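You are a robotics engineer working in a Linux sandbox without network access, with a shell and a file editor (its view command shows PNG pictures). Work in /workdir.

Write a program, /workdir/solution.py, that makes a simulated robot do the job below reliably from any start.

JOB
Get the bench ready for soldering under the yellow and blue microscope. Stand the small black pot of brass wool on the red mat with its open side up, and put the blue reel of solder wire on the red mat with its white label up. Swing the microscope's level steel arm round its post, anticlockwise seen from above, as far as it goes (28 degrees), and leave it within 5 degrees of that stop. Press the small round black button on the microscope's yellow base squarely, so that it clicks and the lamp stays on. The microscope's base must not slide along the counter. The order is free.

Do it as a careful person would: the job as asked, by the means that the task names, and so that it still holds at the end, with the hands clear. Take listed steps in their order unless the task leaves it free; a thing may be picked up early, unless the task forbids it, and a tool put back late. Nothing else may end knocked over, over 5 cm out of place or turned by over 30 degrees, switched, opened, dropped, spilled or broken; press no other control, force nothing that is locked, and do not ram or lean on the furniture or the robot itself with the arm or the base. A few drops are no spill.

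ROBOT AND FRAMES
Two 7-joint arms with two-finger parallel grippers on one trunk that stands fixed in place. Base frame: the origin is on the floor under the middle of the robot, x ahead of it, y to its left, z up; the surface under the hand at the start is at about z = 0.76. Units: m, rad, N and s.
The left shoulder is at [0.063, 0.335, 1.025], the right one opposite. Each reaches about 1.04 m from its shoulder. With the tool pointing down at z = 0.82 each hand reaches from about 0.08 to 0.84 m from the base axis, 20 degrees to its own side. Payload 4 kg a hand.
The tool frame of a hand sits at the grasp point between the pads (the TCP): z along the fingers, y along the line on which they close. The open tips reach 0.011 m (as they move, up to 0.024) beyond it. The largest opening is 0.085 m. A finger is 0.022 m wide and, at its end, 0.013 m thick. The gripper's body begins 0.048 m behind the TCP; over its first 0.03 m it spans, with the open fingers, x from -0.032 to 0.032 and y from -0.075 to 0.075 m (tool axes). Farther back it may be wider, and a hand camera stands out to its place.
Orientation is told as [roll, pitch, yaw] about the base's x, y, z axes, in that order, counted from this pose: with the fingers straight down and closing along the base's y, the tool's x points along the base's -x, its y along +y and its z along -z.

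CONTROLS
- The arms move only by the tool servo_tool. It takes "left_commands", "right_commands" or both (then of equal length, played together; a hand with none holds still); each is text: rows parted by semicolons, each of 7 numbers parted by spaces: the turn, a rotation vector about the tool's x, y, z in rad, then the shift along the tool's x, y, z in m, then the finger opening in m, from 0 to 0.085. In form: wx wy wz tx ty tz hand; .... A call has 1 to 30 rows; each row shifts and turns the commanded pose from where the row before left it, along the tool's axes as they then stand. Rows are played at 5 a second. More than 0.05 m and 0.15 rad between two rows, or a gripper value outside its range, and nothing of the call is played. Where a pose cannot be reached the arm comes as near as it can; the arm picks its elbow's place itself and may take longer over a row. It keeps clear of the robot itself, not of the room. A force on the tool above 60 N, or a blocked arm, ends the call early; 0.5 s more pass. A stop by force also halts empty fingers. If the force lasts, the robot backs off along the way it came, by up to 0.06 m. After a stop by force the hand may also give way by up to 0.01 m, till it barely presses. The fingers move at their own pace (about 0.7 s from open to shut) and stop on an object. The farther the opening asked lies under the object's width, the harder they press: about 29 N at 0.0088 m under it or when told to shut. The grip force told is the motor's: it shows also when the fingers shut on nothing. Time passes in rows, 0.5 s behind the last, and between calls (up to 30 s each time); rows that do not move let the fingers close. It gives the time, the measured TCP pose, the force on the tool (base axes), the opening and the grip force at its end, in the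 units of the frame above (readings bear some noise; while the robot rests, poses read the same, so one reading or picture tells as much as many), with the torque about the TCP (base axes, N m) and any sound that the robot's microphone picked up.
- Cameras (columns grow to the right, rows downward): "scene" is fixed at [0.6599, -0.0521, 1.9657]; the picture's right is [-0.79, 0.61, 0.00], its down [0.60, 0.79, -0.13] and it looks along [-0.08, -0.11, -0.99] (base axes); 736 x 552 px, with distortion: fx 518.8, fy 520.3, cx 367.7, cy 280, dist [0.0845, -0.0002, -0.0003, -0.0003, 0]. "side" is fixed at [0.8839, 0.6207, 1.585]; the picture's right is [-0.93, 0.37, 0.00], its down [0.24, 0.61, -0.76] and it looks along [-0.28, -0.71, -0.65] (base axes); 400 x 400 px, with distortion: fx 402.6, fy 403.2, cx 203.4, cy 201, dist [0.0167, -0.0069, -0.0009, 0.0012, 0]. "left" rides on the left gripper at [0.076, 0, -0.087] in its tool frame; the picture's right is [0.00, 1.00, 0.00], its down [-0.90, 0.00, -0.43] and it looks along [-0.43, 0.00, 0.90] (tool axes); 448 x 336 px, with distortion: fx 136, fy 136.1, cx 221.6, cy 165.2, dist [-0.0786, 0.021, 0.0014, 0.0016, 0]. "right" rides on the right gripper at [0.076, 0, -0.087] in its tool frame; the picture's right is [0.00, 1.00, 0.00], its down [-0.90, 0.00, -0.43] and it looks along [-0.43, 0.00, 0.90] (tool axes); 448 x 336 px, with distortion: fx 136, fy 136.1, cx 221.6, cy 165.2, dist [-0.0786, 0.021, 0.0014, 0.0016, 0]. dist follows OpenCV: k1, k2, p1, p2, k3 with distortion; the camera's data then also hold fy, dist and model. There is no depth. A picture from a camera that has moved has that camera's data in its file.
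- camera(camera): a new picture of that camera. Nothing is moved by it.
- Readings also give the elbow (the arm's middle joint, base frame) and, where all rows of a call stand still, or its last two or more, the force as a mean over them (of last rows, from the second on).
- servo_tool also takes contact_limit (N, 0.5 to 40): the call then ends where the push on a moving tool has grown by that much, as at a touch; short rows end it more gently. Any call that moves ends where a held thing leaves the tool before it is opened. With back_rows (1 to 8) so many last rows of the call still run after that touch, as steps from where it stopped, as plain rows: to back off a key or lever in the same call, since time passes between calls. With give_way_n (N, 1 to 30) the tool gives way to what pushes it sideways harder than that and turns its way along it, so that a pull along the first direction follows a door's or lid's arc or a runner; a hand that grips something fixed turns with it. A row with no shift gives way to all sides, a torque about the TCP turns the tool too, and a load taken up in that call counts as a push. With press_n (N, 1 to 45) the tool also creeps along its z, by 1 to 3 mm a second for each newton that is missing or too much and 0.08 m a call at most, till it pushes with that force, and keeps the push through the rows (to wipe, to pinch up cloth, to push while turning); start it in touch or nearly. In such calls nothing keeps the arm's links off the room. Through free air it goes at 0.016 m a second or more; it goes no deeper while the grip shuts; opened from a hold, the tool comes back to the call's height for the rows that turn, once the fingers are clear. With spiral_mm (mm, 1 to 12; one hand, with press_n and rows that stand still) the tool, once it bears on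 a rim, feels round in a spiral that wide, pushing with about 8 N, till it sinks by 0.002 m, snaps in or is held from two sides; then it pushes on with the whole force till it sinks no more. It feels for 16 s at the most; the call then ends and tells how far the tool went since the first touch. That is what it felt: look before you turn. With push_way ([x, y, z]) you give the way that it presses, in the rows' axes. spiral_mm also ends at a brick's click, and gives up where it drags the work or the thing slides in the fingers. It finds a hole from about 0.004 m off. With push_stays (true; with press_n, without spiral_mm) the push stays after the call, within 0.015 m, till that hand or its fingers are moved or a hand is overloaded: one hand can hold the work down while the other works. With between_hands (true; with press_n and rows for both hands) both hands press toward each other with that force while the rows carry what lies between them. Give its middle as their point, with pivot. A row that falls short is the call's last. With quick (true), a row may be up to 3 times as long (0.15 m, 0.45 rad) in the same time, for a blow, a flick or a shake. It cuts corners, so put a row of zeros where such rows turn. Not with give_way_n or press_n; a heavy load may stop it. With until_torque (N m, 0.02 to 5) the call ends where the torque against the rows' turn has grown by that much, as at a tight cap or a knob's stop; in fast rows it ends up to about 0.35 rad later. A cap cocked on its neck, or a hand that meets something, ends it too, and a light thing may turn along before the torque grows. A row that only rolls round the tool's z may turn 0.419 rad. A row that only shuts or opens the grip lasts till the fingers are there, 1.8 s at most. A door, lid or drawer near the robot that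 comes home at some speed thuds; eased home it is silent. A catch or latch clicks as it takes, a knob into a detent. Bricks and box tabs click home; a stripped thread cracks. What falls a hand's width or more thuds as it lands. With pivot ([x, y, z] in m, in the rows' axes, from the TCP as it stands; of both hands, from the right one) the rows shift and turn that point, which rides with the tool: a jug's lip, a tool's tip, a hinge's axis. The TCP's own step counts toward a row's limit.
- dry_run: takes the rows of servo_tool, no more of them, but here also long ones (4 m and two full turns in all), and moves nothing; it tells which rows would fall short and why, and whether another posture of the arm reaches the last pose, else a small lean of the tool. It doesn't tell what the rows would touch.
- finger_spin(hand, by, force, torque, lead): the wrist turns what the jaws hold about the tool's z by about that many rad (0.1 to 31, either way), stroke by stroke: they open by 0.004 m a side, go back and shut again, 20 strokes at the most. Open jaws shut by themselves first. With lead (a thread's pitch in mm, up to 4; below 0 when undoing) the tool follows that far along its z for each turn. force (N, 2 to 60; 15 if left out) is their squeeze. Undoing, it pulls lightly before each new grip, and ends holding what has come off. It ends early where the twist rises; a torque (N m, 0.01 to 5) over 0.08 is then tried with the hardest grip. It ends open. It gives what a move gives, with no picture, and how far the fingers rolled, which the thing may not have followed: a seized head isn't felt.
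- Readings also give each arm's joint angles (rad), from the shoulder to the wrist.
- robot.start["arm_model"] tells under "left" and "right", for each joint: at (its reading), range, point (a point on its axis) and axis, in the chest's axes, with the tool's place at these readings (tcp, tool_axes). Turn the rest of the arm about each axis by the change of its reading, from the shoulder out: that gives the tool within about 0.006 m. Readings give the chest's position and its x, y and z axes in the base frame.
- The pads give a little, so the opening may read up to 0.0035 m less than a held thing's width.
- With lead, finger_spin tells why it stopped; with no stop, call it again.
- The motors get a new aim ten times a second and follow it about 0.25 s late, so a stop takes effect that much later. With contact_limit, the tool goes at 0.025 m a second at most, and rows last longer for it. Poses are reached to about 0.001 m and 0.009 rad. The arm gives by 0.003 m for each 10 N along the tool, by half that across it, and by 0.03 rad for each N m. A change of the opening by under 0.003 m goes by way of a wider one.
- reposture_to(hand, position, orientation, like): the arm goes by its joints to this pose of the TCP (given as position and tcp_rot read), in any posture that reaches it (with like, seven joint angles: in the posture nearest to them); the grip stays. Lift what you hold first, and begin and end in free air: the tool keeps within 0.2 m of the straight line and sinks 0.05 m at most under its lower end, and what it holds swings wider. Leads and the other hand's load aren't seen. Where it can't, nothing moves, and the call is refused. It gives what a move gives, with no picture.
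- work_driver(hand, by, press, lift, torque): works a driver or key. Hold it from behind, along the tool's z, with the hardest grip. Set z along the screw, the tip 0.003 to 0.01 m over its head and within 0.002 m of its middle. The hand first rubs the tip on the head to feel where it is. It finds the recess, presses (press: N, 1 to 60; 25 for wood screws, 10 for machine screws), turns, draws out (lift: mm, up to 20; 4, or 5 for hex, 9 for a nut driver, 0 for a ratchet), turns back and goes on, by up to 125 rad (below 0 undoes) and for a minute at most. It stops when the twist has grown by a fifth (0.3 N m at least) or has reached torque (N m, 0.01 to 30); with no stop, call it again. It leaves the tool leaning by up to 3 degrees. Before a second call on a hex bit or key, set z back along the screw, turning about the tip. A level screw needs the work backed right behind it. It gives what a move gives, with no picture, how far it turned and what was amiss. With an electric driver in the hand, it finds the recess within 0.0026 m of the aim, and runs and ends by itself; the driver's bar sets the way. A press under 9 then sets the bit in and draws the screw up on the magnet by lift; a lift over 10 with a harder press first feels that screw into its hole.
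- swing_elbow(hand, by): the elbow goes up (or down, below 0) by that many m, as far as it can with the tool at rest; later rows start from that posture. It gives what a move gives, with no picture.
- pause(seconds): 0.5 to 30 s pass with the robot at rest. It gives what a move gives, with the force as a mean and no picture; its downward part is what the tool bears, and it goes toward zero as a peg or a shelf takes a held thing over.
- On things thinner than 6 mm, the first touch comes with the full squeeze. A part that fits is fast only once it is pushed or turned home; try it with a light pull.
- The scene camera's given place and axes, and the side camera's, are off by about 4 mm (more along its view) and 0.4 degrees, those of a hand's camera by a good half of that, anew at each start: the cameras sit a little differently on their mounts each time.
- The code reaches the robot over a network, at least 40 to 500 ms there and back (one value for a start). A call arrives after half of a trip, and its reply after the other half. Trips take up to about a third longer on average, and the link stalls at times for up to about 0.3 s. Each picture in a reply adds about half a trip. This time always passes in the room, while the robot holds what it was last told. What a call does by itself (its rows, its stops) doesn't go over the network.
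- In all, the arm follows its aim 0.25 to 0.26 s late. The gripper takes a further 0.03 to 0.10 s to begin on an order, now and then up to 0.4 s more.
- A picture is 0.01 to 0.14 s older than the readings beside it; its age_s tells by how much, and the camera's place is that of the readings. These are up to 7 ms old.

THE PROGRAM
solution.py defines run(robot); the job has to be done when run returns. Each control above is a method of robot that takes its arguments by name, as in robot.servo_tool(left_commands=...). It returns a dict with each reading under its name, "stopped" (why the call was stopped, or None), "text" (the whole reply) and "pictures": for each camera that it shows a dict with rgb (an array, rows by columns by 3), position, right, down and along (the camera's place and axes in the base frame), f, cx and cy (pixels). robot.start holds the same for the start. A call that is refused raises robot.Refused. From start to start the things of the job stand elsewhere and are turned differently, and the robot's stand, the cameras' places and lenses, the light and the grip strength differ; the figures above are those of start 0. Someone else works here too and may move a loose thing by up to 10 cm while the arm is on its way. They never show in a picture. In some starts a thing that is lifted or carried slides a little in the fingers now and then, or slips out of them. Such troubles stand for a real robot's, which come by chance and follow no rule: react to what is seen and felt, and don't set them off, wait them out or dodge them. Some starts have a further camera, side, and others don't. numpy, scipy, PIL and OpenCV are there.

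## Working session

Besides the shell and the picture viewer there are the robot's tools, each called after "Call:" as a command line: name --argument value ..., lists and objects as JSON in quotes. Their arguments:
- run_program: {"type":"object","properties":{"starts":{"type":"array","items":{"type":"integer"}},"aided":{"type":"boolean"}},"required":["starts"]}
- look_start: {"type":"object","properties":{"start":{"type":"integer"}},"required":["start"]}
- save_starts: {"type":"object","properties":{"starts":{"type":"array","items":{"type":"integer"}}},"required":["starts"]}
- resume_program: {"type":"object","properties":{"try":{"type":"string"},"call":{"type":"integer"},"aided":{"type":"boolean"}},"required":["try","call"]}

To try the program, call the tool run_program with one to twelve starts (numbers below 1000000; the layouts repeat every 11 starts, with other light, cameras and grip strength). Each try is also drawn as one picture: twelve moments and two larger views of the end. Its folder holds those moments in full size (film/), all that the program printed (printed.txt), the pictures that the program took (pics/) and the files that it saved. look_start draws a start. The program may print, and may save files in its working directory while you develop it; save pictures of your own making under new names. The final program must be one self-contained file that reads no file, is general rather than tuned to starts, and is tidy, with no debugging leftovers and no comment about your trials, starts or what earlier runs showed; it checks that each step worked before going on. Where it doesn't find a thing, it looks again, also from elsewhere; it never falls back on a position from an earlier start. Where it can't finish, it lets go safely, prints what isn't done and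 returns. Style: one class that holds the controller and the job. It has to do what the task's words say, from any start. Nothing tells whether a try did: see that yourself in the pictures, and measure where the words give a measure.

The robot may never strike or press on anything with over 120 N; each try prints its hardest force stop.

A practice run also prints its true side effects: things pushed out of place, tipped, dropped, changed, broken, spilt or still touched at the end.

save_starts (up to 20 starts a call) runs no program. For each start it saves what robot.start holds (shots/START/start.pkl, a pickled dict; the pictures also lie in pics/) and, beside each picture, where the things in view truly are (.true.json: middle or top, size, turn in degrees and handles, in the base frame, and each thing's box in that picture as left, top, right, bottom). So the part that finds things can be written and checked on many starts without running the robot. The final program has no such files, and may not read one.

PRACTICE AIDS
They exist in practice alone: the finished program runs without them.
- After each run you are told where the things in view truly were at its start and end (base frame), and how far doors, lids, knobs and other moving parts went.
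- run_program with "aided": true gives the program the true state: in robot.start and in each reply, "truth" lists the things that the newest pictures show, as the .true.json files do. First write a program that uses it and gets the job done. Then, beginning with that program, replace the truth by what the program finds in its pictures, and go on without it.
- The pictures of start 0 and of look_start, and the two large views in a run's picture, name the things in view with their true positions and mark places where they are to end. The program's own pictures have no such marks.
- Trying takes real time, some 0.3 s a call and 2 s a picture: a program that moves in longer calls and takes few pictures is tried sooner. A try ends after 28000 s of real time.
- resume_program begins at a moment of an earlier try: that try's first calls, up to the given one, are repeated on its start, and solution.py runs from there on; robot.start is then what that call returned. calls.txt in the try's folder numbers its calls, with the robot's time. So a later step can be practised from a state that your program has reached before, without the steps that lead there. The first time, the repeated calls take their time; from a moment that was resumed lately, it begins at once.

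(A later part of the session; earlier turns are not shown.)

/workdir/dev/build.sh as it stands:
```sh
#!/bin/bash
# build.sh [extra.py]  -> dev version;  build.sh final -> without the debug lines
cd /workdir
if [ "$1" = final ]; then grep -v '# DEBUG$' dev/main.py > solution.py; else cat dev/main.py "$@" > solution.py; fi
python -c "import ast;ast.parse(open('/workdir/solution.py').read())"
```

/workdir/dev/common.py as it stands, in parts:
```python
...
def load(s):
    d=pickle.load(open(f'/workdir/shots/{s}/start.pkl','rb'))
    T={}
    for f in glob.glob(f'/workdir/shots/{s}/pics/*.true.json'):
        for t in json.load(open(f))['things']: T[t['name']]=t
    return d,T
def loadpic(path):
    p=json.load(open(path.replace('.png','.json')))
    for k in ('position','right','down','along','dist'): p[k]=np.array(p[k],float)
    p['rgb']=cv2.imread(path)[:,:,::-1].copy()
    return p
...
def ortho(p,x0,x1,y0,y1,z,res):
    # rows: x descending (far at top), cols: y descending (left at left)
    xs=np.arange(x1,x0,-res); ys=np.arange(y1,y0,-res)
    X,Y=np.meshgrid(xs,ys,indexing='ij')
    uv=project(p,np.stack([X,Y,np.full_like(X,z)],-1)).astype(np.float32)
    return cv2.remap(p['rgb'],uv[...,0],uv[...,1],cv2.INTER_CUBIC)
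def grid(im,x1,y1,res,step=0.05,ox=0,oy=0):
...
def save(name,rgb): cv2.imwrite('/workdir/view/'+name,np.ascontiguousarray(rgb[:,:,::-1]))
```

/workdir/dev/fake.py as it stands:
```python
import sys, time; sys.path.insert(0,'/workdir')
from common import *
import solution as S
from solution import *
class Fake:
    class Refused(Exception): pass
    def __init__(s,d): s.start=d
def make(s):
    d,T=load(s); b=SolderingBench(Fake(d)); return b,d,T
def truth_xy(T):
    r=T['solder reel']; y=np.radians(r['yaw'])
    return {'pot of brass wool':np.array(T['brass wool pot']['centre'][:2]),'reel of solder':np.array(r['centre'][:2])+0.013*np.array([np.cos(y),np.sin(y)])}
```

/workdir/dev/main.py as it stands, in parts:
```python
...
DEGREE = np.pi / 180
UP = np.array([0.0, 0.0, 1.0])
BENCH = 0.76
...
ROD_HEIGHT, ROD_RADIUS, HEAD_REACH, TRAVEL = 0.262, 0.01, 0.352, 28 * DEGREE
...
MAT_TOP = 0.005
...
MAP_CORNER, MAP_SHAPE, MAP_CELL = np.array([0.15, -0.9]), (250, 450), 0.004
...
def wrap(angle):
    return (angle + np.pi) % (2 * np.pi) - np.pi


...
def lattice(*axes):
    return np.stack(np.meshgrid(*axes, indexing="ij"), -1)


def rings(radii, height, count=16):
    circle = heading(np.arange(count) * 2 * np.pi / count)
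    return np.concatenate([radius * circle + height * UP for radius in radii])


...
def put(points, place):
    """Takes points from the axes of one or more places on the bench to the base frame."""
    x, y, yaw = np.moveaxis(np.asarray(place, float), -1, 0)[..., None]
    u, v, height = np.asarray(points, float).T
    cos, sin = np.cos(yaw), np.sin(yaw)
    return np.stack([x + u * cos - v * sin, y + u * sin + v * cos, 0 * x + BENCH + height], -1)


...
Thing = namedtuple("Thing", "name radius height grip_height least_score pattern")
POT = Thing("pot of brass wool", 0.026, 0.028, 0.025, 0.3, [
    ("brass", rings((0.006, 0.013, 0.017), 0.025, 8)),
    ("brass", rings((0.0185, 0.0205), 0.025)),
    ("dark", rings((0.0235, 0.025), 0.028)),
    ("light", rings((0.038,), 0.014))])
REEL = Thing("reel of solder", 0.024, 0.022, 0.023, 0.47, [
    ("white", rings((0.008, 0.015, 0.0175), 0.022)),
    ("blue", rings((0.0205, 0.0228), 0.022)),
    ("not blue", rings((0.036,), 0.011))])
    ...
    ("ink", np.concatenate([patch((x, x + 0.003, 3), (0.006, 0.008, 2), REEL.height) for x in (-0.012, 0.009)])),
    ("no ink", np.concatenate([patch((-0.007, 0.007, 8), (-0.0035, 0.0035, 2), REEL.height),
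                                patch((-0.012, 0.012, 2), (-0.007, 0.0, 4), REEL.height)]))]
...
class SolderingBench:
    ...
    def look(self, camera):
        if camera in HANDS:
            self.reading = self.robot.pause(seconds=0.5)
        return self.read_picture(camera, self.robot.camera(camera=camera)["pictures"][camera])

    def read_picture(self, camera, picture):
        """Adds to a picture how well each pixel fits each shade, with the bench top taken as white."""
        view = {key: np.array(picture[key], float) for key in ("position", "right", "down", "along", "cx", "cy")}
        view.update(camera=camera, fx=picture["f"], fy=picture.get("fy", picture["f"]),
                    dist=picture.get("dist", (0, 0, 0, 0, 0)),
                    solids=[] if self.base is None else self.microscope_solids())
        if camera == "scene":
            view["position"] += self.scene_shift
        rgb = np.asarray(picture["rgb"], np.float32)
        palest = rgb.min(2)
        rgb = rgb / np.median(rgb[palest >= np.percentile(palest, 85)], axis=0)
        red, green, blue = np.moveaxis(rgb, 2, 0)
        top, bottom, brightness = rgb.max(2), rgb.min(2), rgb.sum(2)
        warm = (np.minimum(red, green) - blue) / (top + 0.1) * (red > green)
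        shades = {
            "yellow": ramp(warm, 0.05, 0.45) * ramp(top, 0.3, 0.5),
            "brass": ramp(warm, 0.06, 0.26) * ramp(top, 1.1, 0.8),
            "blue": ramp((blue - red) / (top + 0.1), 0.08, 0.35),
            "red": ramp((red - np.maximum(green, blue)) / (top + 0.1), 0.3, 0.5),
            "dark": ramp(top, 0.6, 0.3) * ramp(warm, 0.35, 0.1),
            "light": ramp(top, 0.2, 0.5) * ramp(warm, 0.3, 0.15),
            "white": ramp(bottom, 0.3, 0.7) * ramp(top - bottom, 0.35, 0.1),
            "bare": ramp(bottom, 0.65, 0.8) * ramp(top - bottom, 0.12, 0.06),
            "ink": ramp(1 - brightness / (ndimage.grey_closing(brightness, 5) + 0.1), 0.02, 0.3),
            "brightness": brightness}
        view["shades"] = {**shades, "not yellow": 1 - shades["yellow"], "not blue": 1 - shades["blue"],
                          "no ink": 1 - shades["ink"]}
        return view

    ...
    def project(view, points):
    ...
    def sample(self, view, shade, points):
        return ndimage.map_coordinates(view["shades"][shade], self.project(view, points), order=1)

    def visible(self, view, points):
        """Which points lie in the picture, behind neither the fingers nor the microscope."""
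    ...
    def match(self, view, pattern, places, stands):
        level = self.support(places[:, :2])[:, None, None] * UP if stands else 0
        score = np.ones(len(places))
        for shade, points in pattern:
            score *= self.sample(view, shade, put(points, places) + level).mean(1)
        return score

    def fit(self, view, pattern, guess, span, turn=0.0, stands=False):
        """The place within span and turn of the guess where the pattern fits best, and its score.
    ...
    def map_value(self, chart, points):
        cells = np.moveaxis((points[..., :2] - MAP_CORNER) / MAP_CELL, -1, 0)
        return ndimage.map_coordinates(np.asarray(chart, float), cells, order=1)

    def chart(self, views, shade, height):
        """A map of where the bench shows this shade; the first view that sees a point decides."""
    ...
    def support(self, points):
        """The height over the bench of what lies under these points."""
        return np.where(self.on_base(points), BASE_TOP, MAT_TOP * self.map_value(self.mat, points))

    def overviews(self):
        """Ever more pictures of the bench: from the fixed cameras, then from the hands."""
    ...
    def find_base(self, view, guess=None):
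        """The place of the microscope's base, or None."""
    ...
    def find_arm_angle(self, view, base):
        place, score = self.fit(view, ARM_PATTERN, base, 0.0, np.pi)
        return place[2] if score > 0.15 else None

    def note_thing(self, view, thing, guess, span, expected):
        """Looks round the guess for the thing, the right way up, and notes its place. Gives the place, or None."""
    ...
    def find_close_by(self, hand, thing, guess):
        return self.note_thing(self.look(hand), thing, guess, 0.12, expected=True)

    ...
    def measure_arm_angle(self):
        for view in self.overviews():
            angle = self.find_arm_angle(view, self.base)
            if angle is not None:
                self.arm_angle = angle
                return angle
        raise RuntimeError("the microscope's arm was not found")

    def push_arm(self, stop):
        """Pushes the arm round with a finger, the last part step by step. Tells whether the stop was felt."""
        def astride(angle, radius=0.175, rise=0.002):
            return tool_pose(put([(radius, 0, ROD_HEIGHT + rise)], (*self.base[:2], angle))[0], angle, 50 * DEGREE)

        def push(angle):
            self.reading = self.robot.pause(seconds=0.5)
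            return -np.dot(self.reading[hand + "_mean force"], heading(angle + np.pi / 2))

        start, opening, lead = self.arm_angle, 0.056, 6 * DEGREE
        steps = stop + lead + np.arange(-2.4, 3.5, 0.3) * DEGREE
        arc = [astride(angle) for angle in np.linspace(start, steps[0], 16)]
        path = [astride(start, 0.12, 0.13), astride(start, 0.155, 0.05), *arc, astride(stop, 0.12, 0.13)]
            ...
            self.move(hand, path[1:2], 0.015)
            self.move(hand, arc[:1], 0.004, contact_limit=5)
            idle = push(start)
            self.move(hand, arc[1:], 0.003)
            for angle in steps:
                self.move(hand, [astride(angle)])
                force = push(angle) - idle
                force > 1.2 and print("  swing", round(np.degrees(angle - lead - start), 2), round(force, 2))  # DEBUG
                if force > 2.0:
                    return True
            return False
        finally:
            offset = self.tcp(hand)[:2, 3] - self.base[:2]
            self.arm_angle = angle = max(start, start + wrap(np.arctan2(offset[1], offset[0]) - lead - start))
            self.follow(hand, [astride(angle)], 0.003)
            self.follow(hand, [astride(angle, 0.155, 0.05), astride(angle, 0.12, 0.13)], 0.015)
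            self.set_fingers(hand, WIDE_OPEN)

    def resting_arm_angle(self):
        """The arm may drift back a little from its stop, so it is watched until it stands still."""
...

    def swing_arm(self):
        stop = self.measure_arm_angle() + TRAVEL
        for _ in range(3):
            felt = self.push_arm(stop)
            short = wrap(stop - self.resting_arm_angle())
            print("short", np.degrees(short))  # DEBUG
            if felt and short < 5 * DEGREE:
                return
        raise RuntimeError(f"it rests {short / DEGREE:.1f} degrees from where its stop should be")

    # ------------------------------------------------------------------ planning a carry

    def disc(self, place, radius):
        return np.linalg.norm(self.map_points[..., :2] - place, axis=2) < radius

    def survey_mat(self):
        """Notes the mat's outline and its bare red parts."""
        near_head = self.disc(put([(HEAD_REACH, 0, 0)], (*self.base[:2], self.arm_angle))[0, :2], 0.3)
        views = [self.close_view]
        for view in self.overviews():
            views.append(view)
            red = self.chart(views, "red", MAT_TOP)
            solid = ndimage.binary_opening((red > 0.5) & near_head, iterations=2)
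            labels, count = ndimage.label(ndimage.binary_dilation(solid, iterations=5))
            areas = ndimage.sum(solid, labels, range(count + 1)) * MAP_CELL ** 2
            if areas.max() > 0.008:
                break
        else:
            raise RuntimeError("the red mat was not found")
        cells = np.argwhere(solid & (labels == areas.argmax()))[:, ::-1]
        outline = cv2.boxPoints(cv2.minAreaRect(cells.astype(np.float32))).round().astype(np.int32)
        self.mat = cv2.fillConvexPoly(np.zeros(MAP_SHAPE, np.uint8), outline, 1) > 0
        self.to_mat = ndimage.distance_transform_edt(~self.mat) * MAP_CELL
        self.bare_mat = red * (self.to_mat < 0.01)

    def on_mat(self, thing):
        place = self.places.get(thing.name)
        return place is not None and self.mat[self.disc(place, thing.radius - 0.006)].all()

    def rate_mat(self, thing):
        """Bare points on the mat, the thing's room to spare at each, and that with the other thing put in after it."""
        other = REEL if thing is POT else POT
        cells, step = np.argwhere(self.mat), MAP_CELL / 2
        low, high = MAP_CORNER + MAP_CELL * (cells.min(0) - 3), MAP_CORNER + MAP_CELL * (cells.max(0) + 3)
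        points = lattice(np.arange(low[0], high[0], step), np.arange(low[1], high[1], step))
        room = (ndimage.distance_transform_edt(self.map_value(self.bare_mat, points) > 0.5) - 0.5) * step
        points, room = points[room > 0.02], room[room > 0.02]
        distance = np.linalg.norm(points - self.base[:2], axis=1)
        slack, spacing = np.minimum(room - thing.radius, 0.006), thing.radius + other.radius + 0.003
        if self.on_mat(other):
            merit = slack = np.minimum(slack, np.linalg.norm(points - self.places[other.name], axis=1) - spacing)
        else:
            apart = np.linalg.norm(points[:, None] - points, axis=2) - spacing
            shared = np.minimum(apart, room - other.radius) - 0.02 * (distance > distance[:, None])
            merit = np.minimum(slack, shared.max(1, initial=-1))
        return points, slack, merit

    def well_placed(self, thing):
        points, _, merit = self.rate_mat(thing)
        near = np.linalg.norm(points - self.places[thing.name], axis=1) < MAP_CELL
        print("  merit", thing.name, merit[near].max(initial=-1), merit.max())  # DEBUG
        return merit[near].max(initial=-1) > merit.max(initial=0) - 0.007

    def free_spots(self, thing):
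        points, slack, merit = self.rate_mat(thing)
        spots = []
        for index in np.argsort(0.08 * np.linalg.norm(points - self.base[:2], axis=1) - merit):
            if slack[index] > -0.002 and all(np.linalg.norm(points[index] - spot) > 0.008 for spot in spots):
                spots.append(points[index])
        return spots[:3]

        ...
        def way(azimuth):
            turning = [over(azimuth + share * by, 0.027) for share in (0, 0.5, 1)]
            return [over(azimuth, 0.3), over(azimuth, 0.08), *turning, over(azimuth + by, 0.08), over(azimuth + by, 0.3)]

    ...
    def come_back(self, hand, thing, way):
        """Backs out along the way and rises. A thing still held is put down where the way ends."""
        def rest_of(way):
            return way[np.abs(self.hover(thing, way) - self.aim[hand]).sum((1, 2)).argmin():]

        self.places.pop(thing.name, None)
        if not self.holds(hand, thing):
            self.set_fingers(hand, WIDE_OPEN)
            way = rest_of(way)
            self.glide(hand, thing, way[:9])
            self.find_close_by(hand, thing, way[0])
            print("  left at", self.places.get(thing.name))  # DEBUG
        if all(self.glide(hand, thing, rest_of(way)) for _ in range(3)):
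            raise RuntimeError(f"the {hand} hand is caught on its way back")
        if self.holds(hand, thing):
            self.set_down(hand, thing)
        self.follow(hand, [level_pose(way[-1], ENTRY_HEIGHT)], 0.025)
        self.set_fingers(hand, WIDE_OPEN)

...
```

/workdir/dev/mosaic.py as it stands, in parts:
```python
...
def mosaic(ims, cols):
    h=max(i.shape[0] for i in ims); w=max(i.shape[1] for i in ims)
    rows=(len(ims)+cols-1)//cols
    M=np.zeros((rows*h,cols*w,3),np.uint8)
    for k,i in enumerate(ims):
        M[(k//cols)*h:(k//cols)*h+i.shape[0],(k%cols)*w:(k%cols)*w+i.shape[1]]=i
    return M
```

View /workdir/view/a.png

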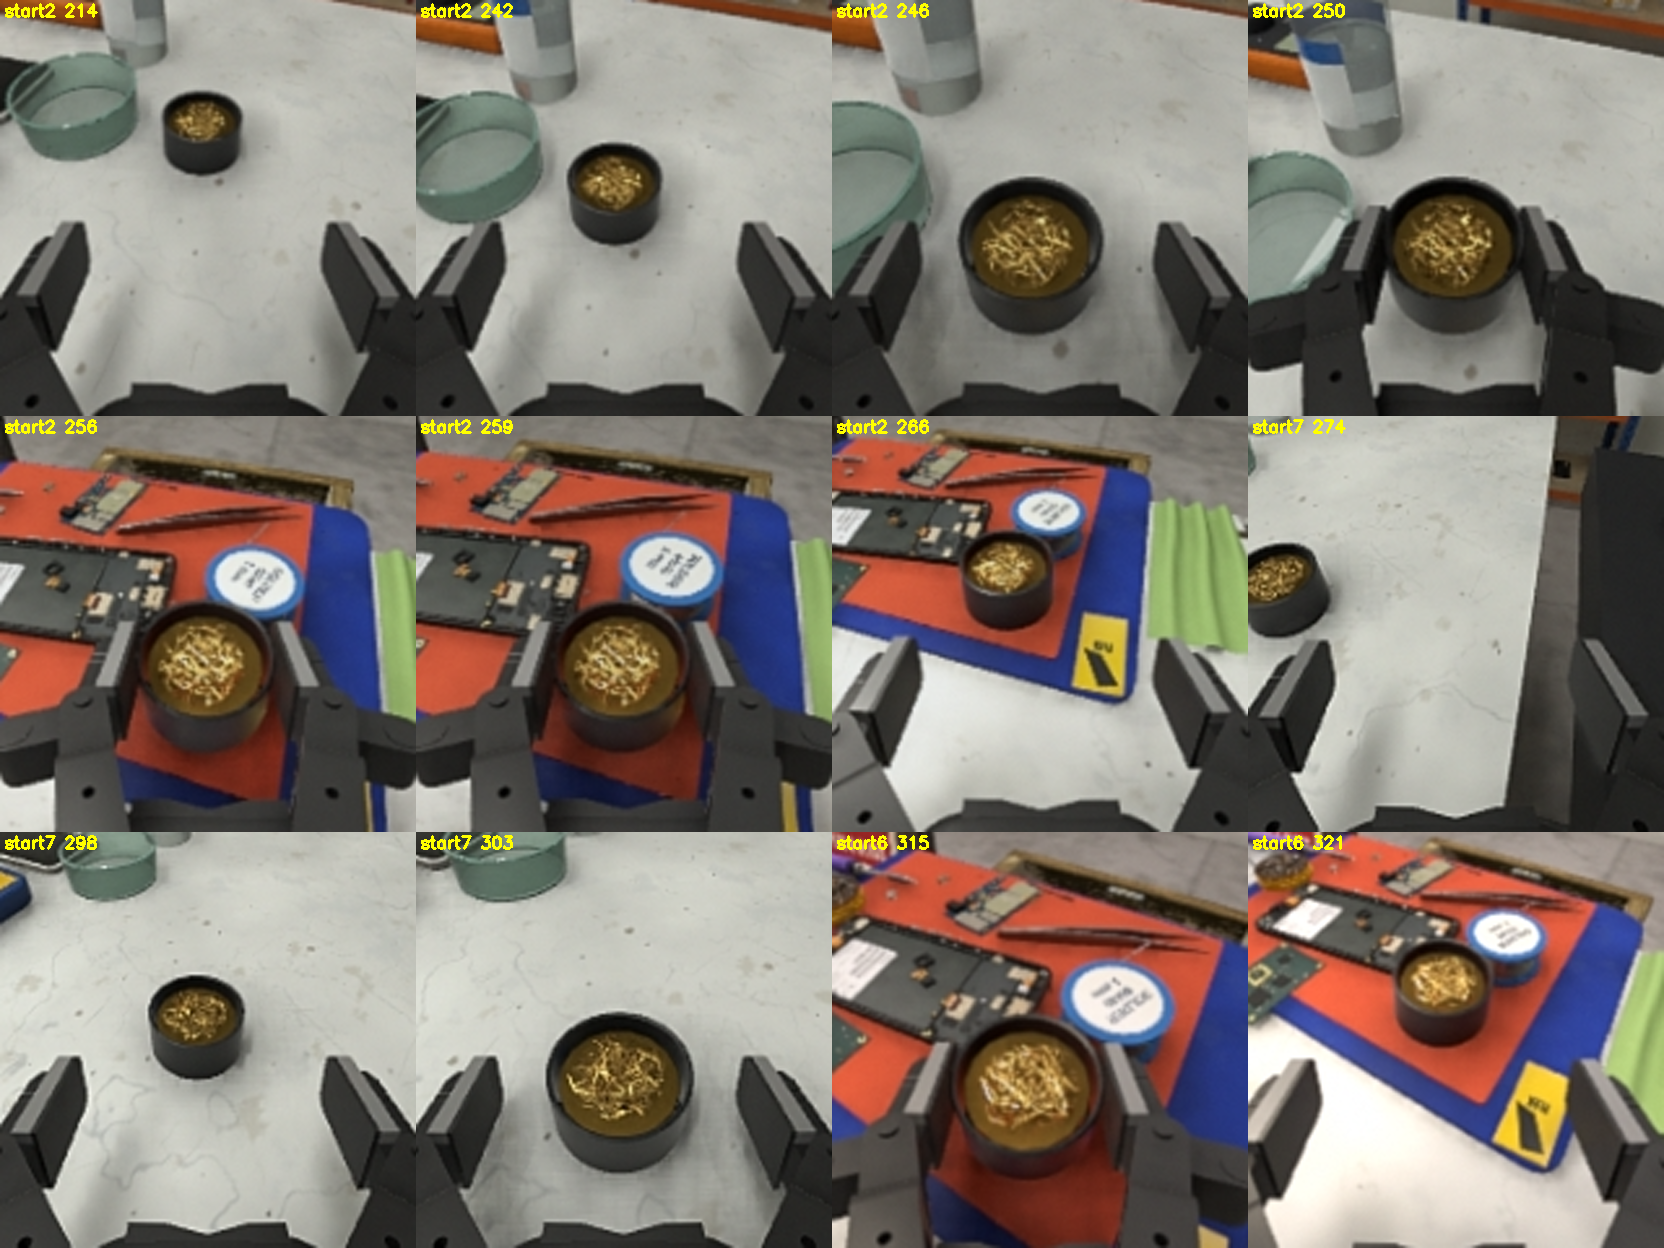

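```bash
cd /workdir/dev; cat > data.py <<'E'
from fake import *
import re
def pics_with(name, runs):
    """(run, picture file, camera, xy) for each 'score' line of this thing in a hand picture"""
    out=[]
    for run in runs:
        calls=[l.split() for l in open(f'{run}/calls.txt')]
        cams=[float(c[1]) for c in calls if c[3]=='camera']
        files=[f for f in sorted(glob.glob(f'{run}/pics/*.png')) if not os.path.basename(f).startswith('000')]
        if len(cams)!=len(files): print('mismatch',run,len(cams),len(files)); continue
        for l in open(f'{run}/printed.txt'):
            m=re.match(rf'\s+score {name} (\w+) ([\d.]+) \[\s*([-\d.]+)\s+([-\d.]+)\s*\] ([\d.]+)',l)
            if m and m[1]!='scene':
                i=np.argmin(np.abs(np.array(cams)-float(m[5])-0.2)); out.append((run,files[i],m[1],np.array([float(m[3]),float(m[4])])))
    return out
def bench_for(run):
    s=int(run.split('start')[-1]); b,d,T=make(s%11)
    b.base=np.array([*(np.array(T['microscope stand']['centre'][:2])-(0.05,0.035)),0]); b.arm_angle=np.radians(62)
    rel=b.map_points[...,:2]-b.base[:2]; b.mat=((rel>(0.191,0.21))&(rel<(0.384,0.458))).all(-1)
    return b,T
E
cat > t_pot.py <<'E'
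from data import *
ims=[]
for run,f,cam,xy in pics_with('pot of brass wool',sorted(glob.glob('/workdir/runs/01[13]_*'))):
    b,T=bench_for(run); p=loadpic(f); v=b.read_picture(cam,p)
    pl,sc=b.fit(v,POT.pattern,(*xy,0),0.02,stands=True); lv=b.support(pl[None,:2])[0]
    print(run[-10:],os.path.basename(f)[:3],round(sc,2),[round(float(b.sample(v,sh,put(pts,pl)+lv*UP).mean()),2) for sh,pts in POT.pattern],np.round(1000*(pl[:2]-xy),1))
    if run[-1] in '27' and len(ims)<12:
        m=project(p,(*pl[:2],0.79)); r=40; k=280/(2*r)
        M=np.array([[k,0,140-k*m[0]],[0,k,140-k*m[1]]])
        im=cv2.warpAffine((np.stack([v['shades'][k] for k in ('brass','light','dark')],-1)*255).astype(np.uint8),M,(280,280))
        for sh,pts in POT.pattern:
            for u in project(p,put(pts,pl)+lv*UP): cv2.circle(im,tuple(int(t) for t in M@np.append(u,1)),2,(255,255,255),-1)
        ims.append(im)
save('a.png',mosaic(ims,6))
E
python t_pot.py
```

```text
011_start1 215 0.65 [1.0, 0.93, 0.79, 0.89] [-0. -0.]
011_start1 219 0.86 [0.98, 1.0, 0.88, 0.99] [-0.1  0. ]
011_start1 239 0.47 [0.97, 0.85, 0.83, 0.7] [ 0.  -0.1]
011_start3 222 0.66 [1.0, 0.92, 0.77, 0.93] [ 0. -0.]
011_start3 226 0.84 [1.0, 1.0, 0.85, 1.0] [0. 0.]
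011_start3 247 0.47 [0.99, 0.87, 0.78, 0.7] [0.1 0.2]
011_start4 223 0.62 [0.99, 0.92, 0.77, 0.89] [ 0. -0.]
011_start4 227 0.81 [0.99, 0.98, 0.84, 1.0] [ 0. -0.]
011_start4 247 0.36 [0.83, 0.79, 0.76, 0.73] [-0.  -0.1]
013_start2 214 0.32 [0.93, 0.58, 0.73, 0.81] [-0.1 -0. ]
013_start2 218 0.32 [0.94, 0.59, 0.72, 0.81] [0.1 0. ]
013_start2 242 0.44 [0.98, 0.73, 0.66, 0.93] [-0.1 -0. ]
013_start2 246 0.46 [0.94, 0.73, 0.68, 0.98] [ 0.2 -0. ]
013_start2 266 0.33 [0.92, 0.68, 0.78, 0.68] [ 0.2 -0. ]
013_start5 204 0.63 [0.98, 0.88, 0.79, 0.93] [ 0. -0.]
013_start5 208 0.78 [0.98, 0.97, 0.81, 1.0] [-0.2 -0. ]
013_start5 228 0.37 [0.87, 0.8, 0.78, 0.66] [-0.1  0. ]
013_start6 298 0.63 [0.99, 0.88, 0.79, 0.91] [ 0.2 -0. ]
013_start6 302 0.84 [0.99, 0.96, 0.88, 1.0] [ 0. -0.]
013_start6 321 0.44 [0.93, 0.92, 0.82, 0.62] [-0.1  0. ]
013_start7 274 0.34 [0.95, 0.59, 0.77, 0.79] [-0.2  0.1]
013_start7 278 0.34 [0.92, 0.57, 0.79, 0.8] [-0.1  0.1]
013_start7 298 0.48 [0.99, 0.72, 0.75, 0.88] [-0.1  0. ]
013_start7 303 0.57 [0.98, 0.77, 0.75, 1.0] [ 0. -0.]
013_start7 322 0.32 [0.87, 0.63, 0.8, 0.71] [-0.2 -0.1]
```

View /workdir/view/a.png

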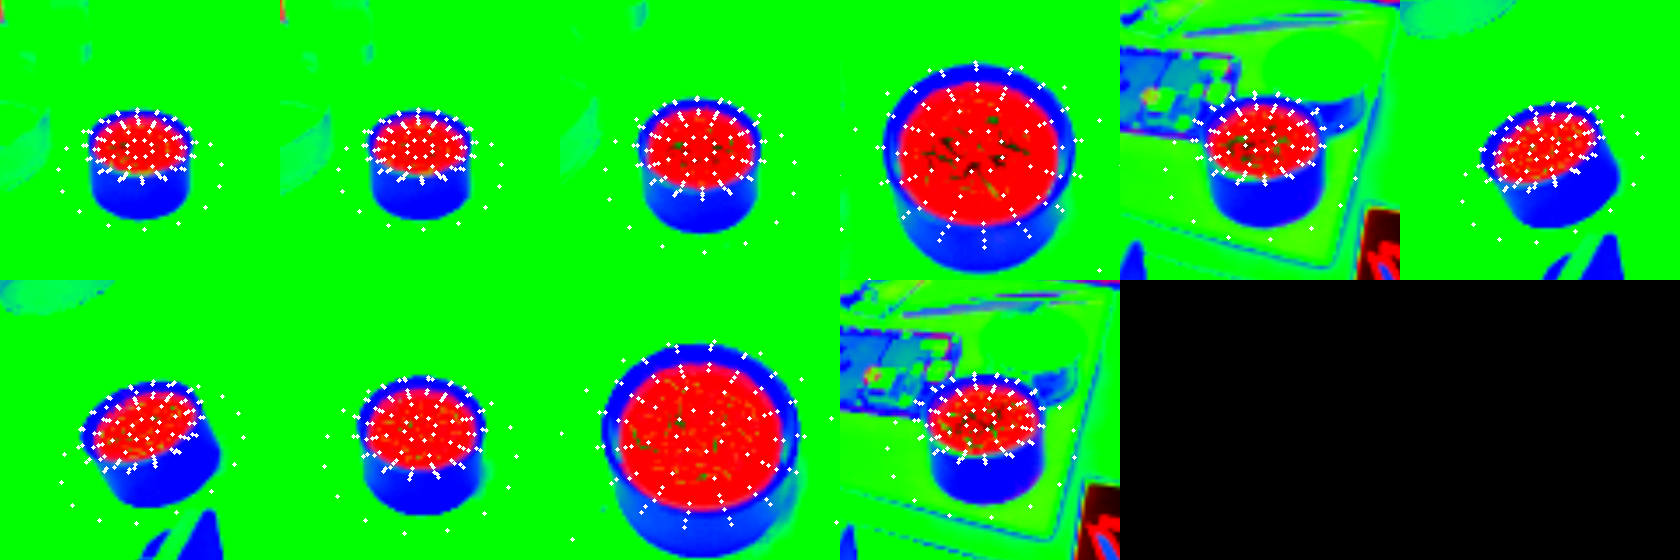

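```bash
cd /workdir/dev; cat > t_pot2.py <<'E'
from data import *
H=[]
for run,f,cam,xy in pics_with('pot of brass wool',sorted(glob.glob('/workdir/runs/01[13]_*'))):
    b,T=bench_for(run); v=b.read_picture(cam,loadpic(f)); v['shades']={k:v['shades'][k] for k in ('brass','dark','light')}; H.append((b,v,xy))
C=[]
for s in range(20):
    b,T=bench_for(f'start{s}'); d,T=load(s); b2=SolderingBench(Fake(d)); b2.base,b2.arm_angle,b2.mat=b.base,0.66,b.mat
    v=b2.read_picture('scene',d['pictures']['scene']); v['shades']={k:v['shades'][k] for k in ('brass','dark','light','brightness')}
    xy=np.array(T['brass wool pot']['centre'][:2]); pts=b2.map_points.reshape(-1,3)
    pl=pts[b2.sample(v,'brass',pts+0.028*UP)>0.2]*(1,1,0); pl=pl[np.linalg.norm(pl[:,:2]-xy,axis=1)>0.04]; pl=pl[b2.visible(v,put([0.028*UP],pl)[:,0])]
    sc=b2.match(v,POT.pattern,pl,True); pl=pl[np.argsort(-sc)[:300]]
    C.append((b2,v,xy,pl))
def ev(name,pat):
    h=[b.fit(v,pat,(*xy,0),0.004,stands=True) for b,v,xy in H]; hs=np.array([x[1] for x in h])
    t=np.array([b.fit(v,pat,(*xy,0),0.012,stands=True)[1] for b,v,xy,pl in C]); t=t[t>0.15]
    f=[b.fit(v,pat,pl[b.match(v,pat,pl,True).argmax()],0.006,stands=True)[1] for b,v,xy,pl in C]
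    print(name,'hand',np.round(np.percentile(hs,(0,25,50)),2),'scene',len(t),np.round(np.percentile(t,(0,25,50)),2),'false',np.round(np.sort(f)[-3:],2),flush=True)
ev('old',POT.pattern)
for rb,hb in (((0.0175,0.0195),0.025),((0.017,0.019),0.023),((0.016,0.018),0.023),((0.016,0.018),0.025)):
  for rd in ((0.0235,0.025),(0.023,0.0245)):
    ev((rb,hb,rd),[("brass",rings((0.006,0.012),hb,8)),("brass",rings(rb,hb)),("dark",rings(rd,0.028)),("light",rings((0.038,),0.014))])
E
python t_pot2.py; cat > t_mat.py <<'E'
from data import *
ims=[]
for run in ('013_start6','013_start7','013_start2','011_start1'):
    R=f'/workdir/runs/{run}'; b,T=bench_for(R); p=loadpic(sorted(glob.glob(R+'/pics/*_right.png'))[1]); b.arm_angle=0.665
    v=b.read_picture('right',p); base=b.find_base(v,b.base); print(run,np.round(base-b.base,4)); tb=b.base.copy()
    x0,y0=tb[:2]+(0.17,0.19); xs=np.arange(x0+0.17,x0,-0.0004); ys=np.arange(y0+0.13,y0,-0.0004)
    im=ortho(p,x0,x0+0.17,y0,y0+0.13,0.765,0.0004); P=lattice(xs,ys,[0.765])[:,:,0]
    m=(b.sample(v,'red',P)>0.5).astype(np.uint8); cv2.drawContours(im,cv2.findContours(m,cv2.RETR_LIST,cv2.CHAIN_APPROX_NONE)[0],-1,(0,255,0),1)
    ims.append(grid(im,x0+0.17,y0+0.13,0.0004,0.02,tb[0],tb[1]))
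    last=loadpic(sorted(glob.glob(R+'/pics/*_scene.png'))[-1]); ims.append(grid(ortho(last,x0,x0+0.17,y0,y0+0.13,0.765,0.0004),x0+0.17,y0+0.13,0.0004,0.02,tb[0],tb[1]))
save('a.png',mosaic(ims,4))
E
python t_mat.py
```

```text
old hand [0.32 0.36 0.47] scene 20 [0.45 0.67 0.71] false [0.21 0.21 0.21]
((0.0175, 0.0195), 0.025, (0.0235, 0.025)) hand [0.34 0.42 0.54] scene 20 [0.47 0.69 0.72] false [0.2  0.21 0.21]
((0.0175, 0.0195), 0.025, (0.023, 0.0245)) hand [0.35 0.45 0.64] scene 20 [0.49 0.72 0.74] false [0.21 0.21 0.21]
((0.017, 0.019), 0.023, (0.0235, 0.025)) hand [0.31 0.41 0.56] scene 20 [0.47 0.68 0.72] false [0.21 0.21 0.21]
((0.017, 0.019), 0.023, (0.023, 0.0245)) hand [0.31 0.42 0.64] scene 20 [0.48 0.7  0.73] false [0.21 0.21 0.22]
((0.016, 0.018), 0.023, (0.0235, 0.025)) hand [0.33 0.44 0.6 ] scene 20 [0.47 0.69 0.73] false [0.22 0.22 0.22]
((0.016, 0.018), 0.023, (0.023, 0.0245)) hand [0.34 0.46 0.69] scene 20 [0.48 0.71 0.74] false [0.22 0.22 0.23]
((0.016, 0.018), 0.025, (0.0235, 0.025)) hand [0.37 0.48 0.61] scene 20 [0.48 0.7  0.74] false [0.22 0.22 0.22]
((0.016, 0.018), 0.025, (0.023, 0.0245)) hand [0.38 0.53 0.68] scene 20 [0.5  0.72 0.74] false [0.22 0.22 0.23]
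013_start6 [ 0.0015  0.0009 -0.0005]
013_start7 [-0.0016 -0.0014 -0.0014]
013_start2 [-0.0016 -0.0016  0.0007]
011_start1 [0.0026 0.0026 0.0002]
```

View /workdir/view/a.png

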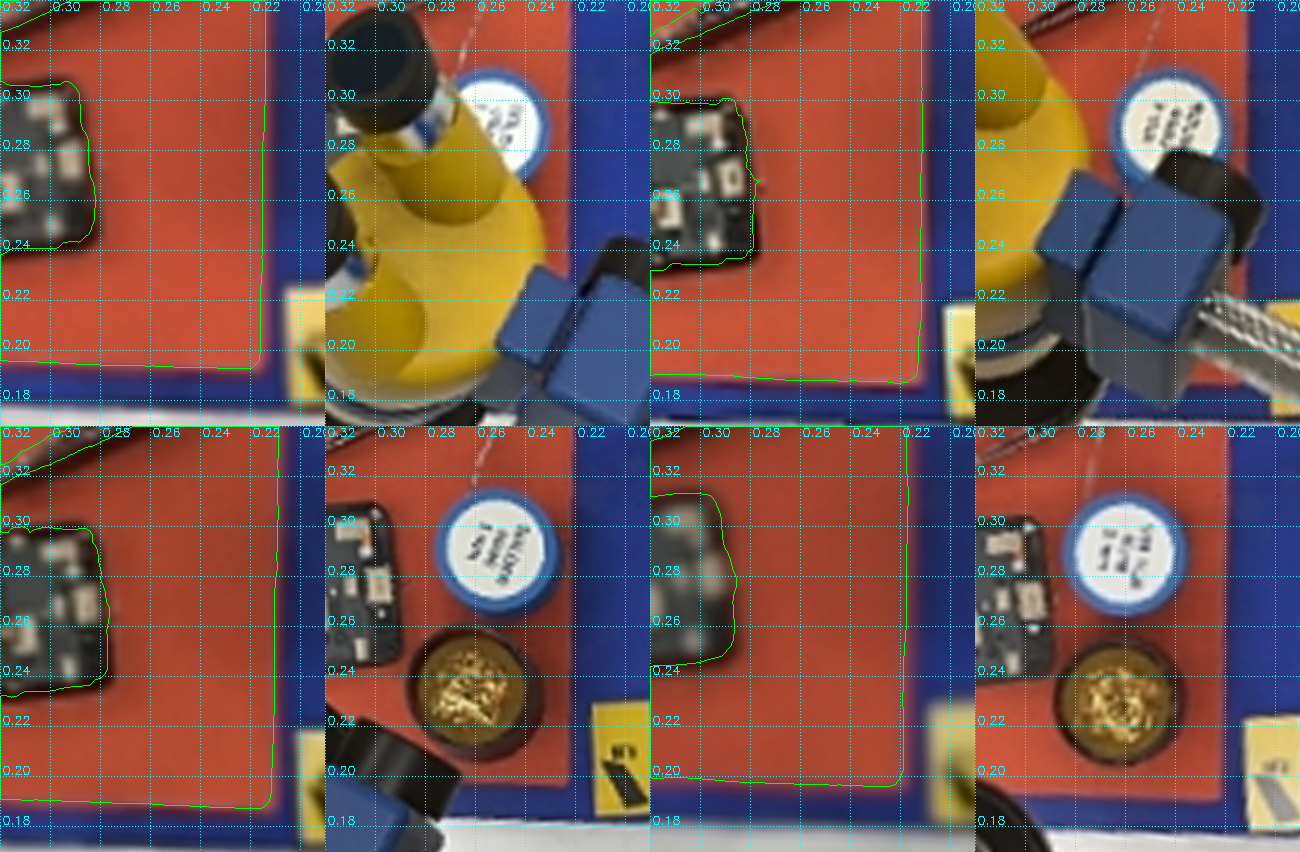

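```bash
cd /workdir/dev; python - <<'E'
s=open('main.py').read()
def rep(a,b,n=1):
    global s
    assert s.count(a)==n,(a,s.count(a))
    s=s.replace(a,b)
rep('''    ("brass", rings((0.006, 0.013, 0.017), 0.025, 8)),
    ("brass", rings((0.0185, 0.0205), 0.025)),
    ("dark", rings((0.0235, 0.025), 0.028)),''','''    ("brass", rings((0.006, 0.012), 0.025, 8)),
    ("brass", rings((0.016, 0.018), 0.025)),
    ("dark", rings((0.023, 0.0245), 0.028)),''')
rep('0.025, 0.3, [','0.025, 0.32, [')
rep('''        view["shades"] = {**shades, "not yellow": 1 - shades["yellow"], "not blue": 1 - shades["blue"],
                          "no ink": 1 - shades["ink"]}
''','''        view["shades"] = {**shades, **{"not " + shade: 1 - shades[shade] for shade in ("yellow", "blue", "red", "ink")}}
''')
rep('"no ink"','"not ink"')
a=s.index('    def survey_mat'); b=s.index('    def on_mat')
s=s[:a]+'''    def note_mat(self, red):
        """From a map of what is red, notes the mat's outline and its bare parts. Tells whether it is there."""
        near_head = self.disc(put([(HEAD_REACH, 0, 0)], (*self.base[:2], self.arm_angle))[0, :2], 0.3)
        solid = ndimage.binary_opening((red > 0.5) & near_head, iterations=2)
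        labels, count = ndimage.label(ndimage.binary_dilation(solid, iterations=5))
        areas = ndimage.sum(solid, labels, range(count + 1)) * MAP_CELL ** 2
        if areas.max() < 0.008:
            return False
        cells = np.argwhere(solid & (labels == areas.argmax()))[:, ::-1]
        outline = cv2.boxPoints(cv2.minAreaRect(cells.astype(np.float32))).round().astype(np.int32)
        self.mat = cv2.fillConvexPoly(np.zeros(MAP_SHAPE, np.uint8), outline, 1) > 0
        self.to_mat = ndimage.distance_transform_edt(~self.mat) * MAP_CELL
        self.bare_mat = red * (self.to_mat < 0.01)
        return True

    def survey_mat(self):
        views = [self.close_view]
        for view in self.overviews():
            views.append(view)
            if self.note_mat(self.chart(views, "red", MAT_TOP)):
                return
        raise RuntimeError("the red mat was not found")

    def align_mat(self, view):
        """Shifts the map of the mat, which was made from afar, to agree with a view from close by."""
        red = self.bare_mat > 0.5
        used = ndimage.binary_dilation(red, iterations=3) & ~ndimage.binary_erosion(red, iterations=3)
        used &= self.disc(view["position"][:2], 0.25)
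        for place in self.places.values():
            used &= ~self.disc(place + 0.025 * view["along"][:2], 0.045)
        used[used] = self.visible(view, self.map_points[used])
        if min((used & red).sum(), (used & ~red).sum()) > 100:
            pattern = [(shade, self.map_points[used & part] + (MAT_TOP - BENCH) * UP)
                       for shade, part in (("red", red), ("not red", ~red))]
            shift, score = self.fit(view, pattern, (0, 0, 0), 0.016)
            print("  align", np.round(shift, 4), round(score, 2), (used & red).sum(), (used & ~red).sum())  # DEBUG
            if score > 0.5:
                self.note_mat(ndimage.shift(self.bare_mat, shift[:2] / MAP_CELL, order=1))

'''+s[b:]
rep("np.minimum(room - thing.radius, 0.006)","np.minimum(room - thing.radius, 0.009)")
rep('''        near = np.linalg.norm(points - self.places[thing.name], axis=1) < MAP_CELL
''','''        near = np.linalg.norm(points - self.places[thing.name], axis=1) < MAP_CELL / 2
''')
rep("> merit.max(initial=0) - 0.007","> min(merit.max(initial=0) - 0.004, 0.001)")
rep('''            self.find_close_by(hand, thing, way[0])
''','''            view = self.look(hand)
            self.note_thing(view, thing, way[0], 0.12, expected=True)
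            self.align_mat(view)
''')
# swing
rep('''        """Pushes the arm round with a finger, the last part step by step. Tells whether the stop was felt."""''',
'''        """Pushes the arm round with a finger, the last part step by step.

        Gives the angle at which the stop was felt and the scene camera's view of the arm there, or None.
        """''')
rep('''                if force > 2.0:
                    return True
            return False
''','''                if force > 2.0:
                    return angle - lead, self.look("scene")
            return None
''')
a=s.index('    def swing_arm'); b=s.index('    # ------------------------------------------------------------------ planning a carry')
s=s[:a]+'''    def swing_arm(self):
        expected = self.measure_arm_angle() + TRAVEL
        for _ in range(3):
            felt = self.push_arm(expected)
            rest = self.resting_arm_angle()
            if felt is None:
                trouble = "its stop was not felt"
                continue
            stop, view = felt
            seen = self.find_arm_angle(view, self.base)
            short = wrap((stop if seen is None else seen) - rest)
            self.arm_angle = stop - short
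            print("short", np.degrees([expected, stop, seen, rest, short]))  # DEBUG
            if short < 5 * DEGREE:
                return
            trouble = f"it comes to rest {short / DEGREE:.1f} degrees from its stop"
        raise RuntimeError(trouble)

'''+s[b:]
open('main.py','w').write(s)
E
./build.sh; cat > t_align.py <<'E'
from data import *
for run in sorted(glob.glob('/workdir/runs/01[13]_*')):
    b,T=bench_for(run); b.arm_angle=0.665; tb=b.base.copy()
    b.close_view=b.read_picture('right',loadpic(sorted(glob.glob(run+'/pics/*_right.png'))[1])); b.arm_angle=np.radians(62)
    b.note_mat(b.chart([b.close_view],'red',MAT_TOP)); print(run[-10:],'reel spot',np.round(b.free_spots(REEL)[0]-tb[:2],4))
    for thing in (REEL,POT):
      for _,f,cam,xy in pics_with(thing.name,[run]):
        if xy[0]>0.75:
            b.places[thing.name]=xy; v=b.read_picture(cam,loadpic(f)); b.align_mat(v); ok=b.well_placed(thing)
            print('     ',thing.name[:4],np.round(xy-tb[:2],4),ok,'spot now',np.round(b.free_spots(thing)[0]-tb[:2],4), 'pot spot',np.round(b.free_spots(POT)[0]-tb[:2],4) if thing is REEL else '')
E
python t_align.py
```

```text
011_start1 reel spot [0.294 0.25 ]
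  align [-0.0077  0.0018  0.    ] 0.67 364 509
  merit reel of solder 0.009 0.009
      reel [0.288  0.2527] True spot now [0.286 0.252] pot spot [0.224 0.256]
  align [ 0.0026 -0.0024  0.    ] 0.81 233 311
  merit pot of brass wool 0.007090681473919003 0.009
      pot  [0.2292 0.2555] True spot now [0.226 0.252] pot spot 
011_start2 reel spot [0.286 0.242]
  align [0.0072 0.0042 0.    ] 0.75 394 504
  merit reel of solder 0.002999999999999999 0.009
      reel [0.2864 0.2385] True spot now [0.294 0.246] pot spot [0.228 0.25 ]
011_start3 reel spot [0.292 0.244]
  align [-0.0007  0.0052  0.    ] 0.7 372 527
  merit reel of solder 0.0010000000000000009 0.009
      reel [0.2867 0.241 ] True spot now [0.292 0.25 ] pot spot [0.228 0.254]
  align [ 0.0011 -0.0033  0.    ] 0.77 256 298
  merit pot of brass wool 0.0061159031056786176 0.006385941097198949
      pot  [0.2289 0.2466] True spot now [0.228 0.25 ] pot spot 
011_start4 reel spot [0.29  0.246]
  align [0.0025 0.0037 0.    ] 0.64 406 544
  merit reel of solder 0.005309518948453051 0.009
      reel [0.2858 0.2446] True spot now [0.294 0.25 ] pot spot [0.228 0.252]
  align [-0.0004 -0.0017  0.    ] 0.74 209 300
  merit pot of brass wool 0.005000000000000001 0.0068163857149526955
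      pot  [0.2269 0.247 ] True spot now [0.228 0.26 ] pot spot 
013_start2 reel spot [0.286 0.242]
  align [0.0072 0.0044 0.    ] 0.75 416 498
  merit reel of solder -0.0010000000000000009 0.009
      reel [0.2804 0.2377] False spot now [0.292 0.248] pot spot [0.226 0.254]
  align [-0.0008 -0.0011  0.    ] 0.86 251 301
  merit pot of brass wool 0.0030000000000000027 0.005000000000000001
      pot  [0.2247 0.2481] True spot now [0.226 0.258] pot spot 
013_start5 reel spot [0.288 0.246]
  align [0.0019 0.0018 0.    ] 0.68 396 555
  merit reel of solder 0.005000000000000001 0.009
      reel [0.2804 0.2448] True spot now [0.29  0.248] pot spot [0.224 0.258]
  align [ 0.001  -0.0007  0.    ] 0.86 267 308
  merit pot of brass wool 0.003412764513007052 0.004054360043733642
      pot  [0.2221 0.2462] True spot now [0.224 0.246] pot spot 
013_start6 reel spot [0.29  0.248]
  align [-0.0024  0.0017  0.    ] 0.67 356 499
  merit reel of solder 0.007000000000000003 0.009
      reel [0.2842 0.2481] True spot now [0.288 0.25 ] pot spot [0.224 0.25 ]
  align [ 0.0009 -0.0015  0.    ] 0.76 280 389
  merit pot of brass wool 0.006036005962463203 0.007000000000000003
      pot  [0.227  0.2583] True spot now [0.224 0.25 ] pot spot 
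013_start7 reel spot [0.286 0.244]
  align [0.0058 0.0012 0.    ] 0.67 337 465
  merit reel of solder 0.002999999999999999 0.009
      reel [0.2836 0.24  ] True spot now [0.29  0.246] pot spot [0.226 0.254]
  align [-0.0007 -0.0011  0.    ] 0.84 208 311
  merit pot of brass wool 0.0030000000000000027 0.006276976980949353
      pot  [0.2215 0.2471] True spot now [0.226 0.254] pot spot 
```

```bash
cd /workdir/dev; python - <<'E'
s=open('main.py').read()
def rep(a,b,n=1):
    global s
    assert s.count(a)==n,(a,s.count(a))
    s=s.replace(a,b)
rep('''        room = (ndimage.distance_transform_edt(self.map_value(self.bare_mat, points) > 0.5) - 0.5) * step
''','''        bare = self.map_value(self.bare_mat, points) > 0.5
        rim = self.map_value(ndimage.binary_erosion(self.mat, iterations=3), points) < 0.5
        to_edge, to_clutter = (ndimage.distance_transform_edt(free, step) for free in (bare, bare | rim))
        room = np.minimum(to_edge + 0.001, to_clutter - 0.005)
''')
open('main.py','w').write(s)
E
./build.sh; python t_align.py | grep -v align | paste - - - - - | sed 's/merit [a-z ]*//g; s/\(0\.[0-9]\{4\}\)[0-9]*/\1/g' | cut -c1-260
```

```text
011_start1 reel spot [0.292 0.248]	  0.009 0.009	      reel [0.288  0.2527] True spot now [0.284 0.25 ] pot spot [0.222 0.254]	  0.0070 0.009	      pot  [0.2292 0.2555] True spot now [0.224 0.25 ] pot spot 
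011_start2 reel spot [0.284 0.24 ]	  0.0050 0.009	      reel [0.2864 0.2385] True spot now [0.29  0.244] pot spot [0.226 0.246]	011_start3 reel spot [0.29  0.242]	  0.0030 0.009
      reel [0.2867 0.241 ] True spot now [0.29  0.248] pot spot [0.226 0.25 ]	  0.0061 0.0070	      pot  [0.2289 0.2466] True spot now [0.226 0.246] pot spot 	011_start4 reel spot [0.288 0.244]	  0.0066 0.009
      reel [0.2858 0.2446] True spot now [0.292 0.248] pot spot [0.226 0.248]	  0.0068 0.0070	      pot  [0.2269 0.247 ] True spot now [0.226 0.246] pot spot 	013_start2 reel spot [0.284 0.24 ]	  0.0010 0.009
      reel [0.2804 0.2377] True spot now [0.29  0.246] pot spot [0.224 0.25 ]	  0.0043 0.0050	      pot  [0.2247 0.2481] True spot now [0.224 0.252] pot spot 	013_start5 reel spot [0.286 0.244]	  0.0062 0.009
      reel [0.2804 0.2448] True spot now [0.288 0.246] pot spot [0.222 0.246]	  0.0041 0.0047	      pot  [0.2221 0.2462] True spot now [0.222 0.244] pot spot 	013_start6 reel spot [0.288 0.246]	  0.009 0.009
      reel [0.2842 0.2481] True spot now [0.286 0.248] pot spot [0.224 0.254]	  0.0034 0.0074	      pot  [0.227  0.2583] True spot now [0.224 0.248] pot spot 	013_start7 reel spot [0.284 0.242]	  0.0050 0.009
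      reel [0.2836 0.24  ] True spot now [0.288 0.244] pot spot [0.224 0.246]	  0.0050 0.0070	      pot  [0.2215 0.2471] True spot now [0.224 0.246] pot spot 		
```

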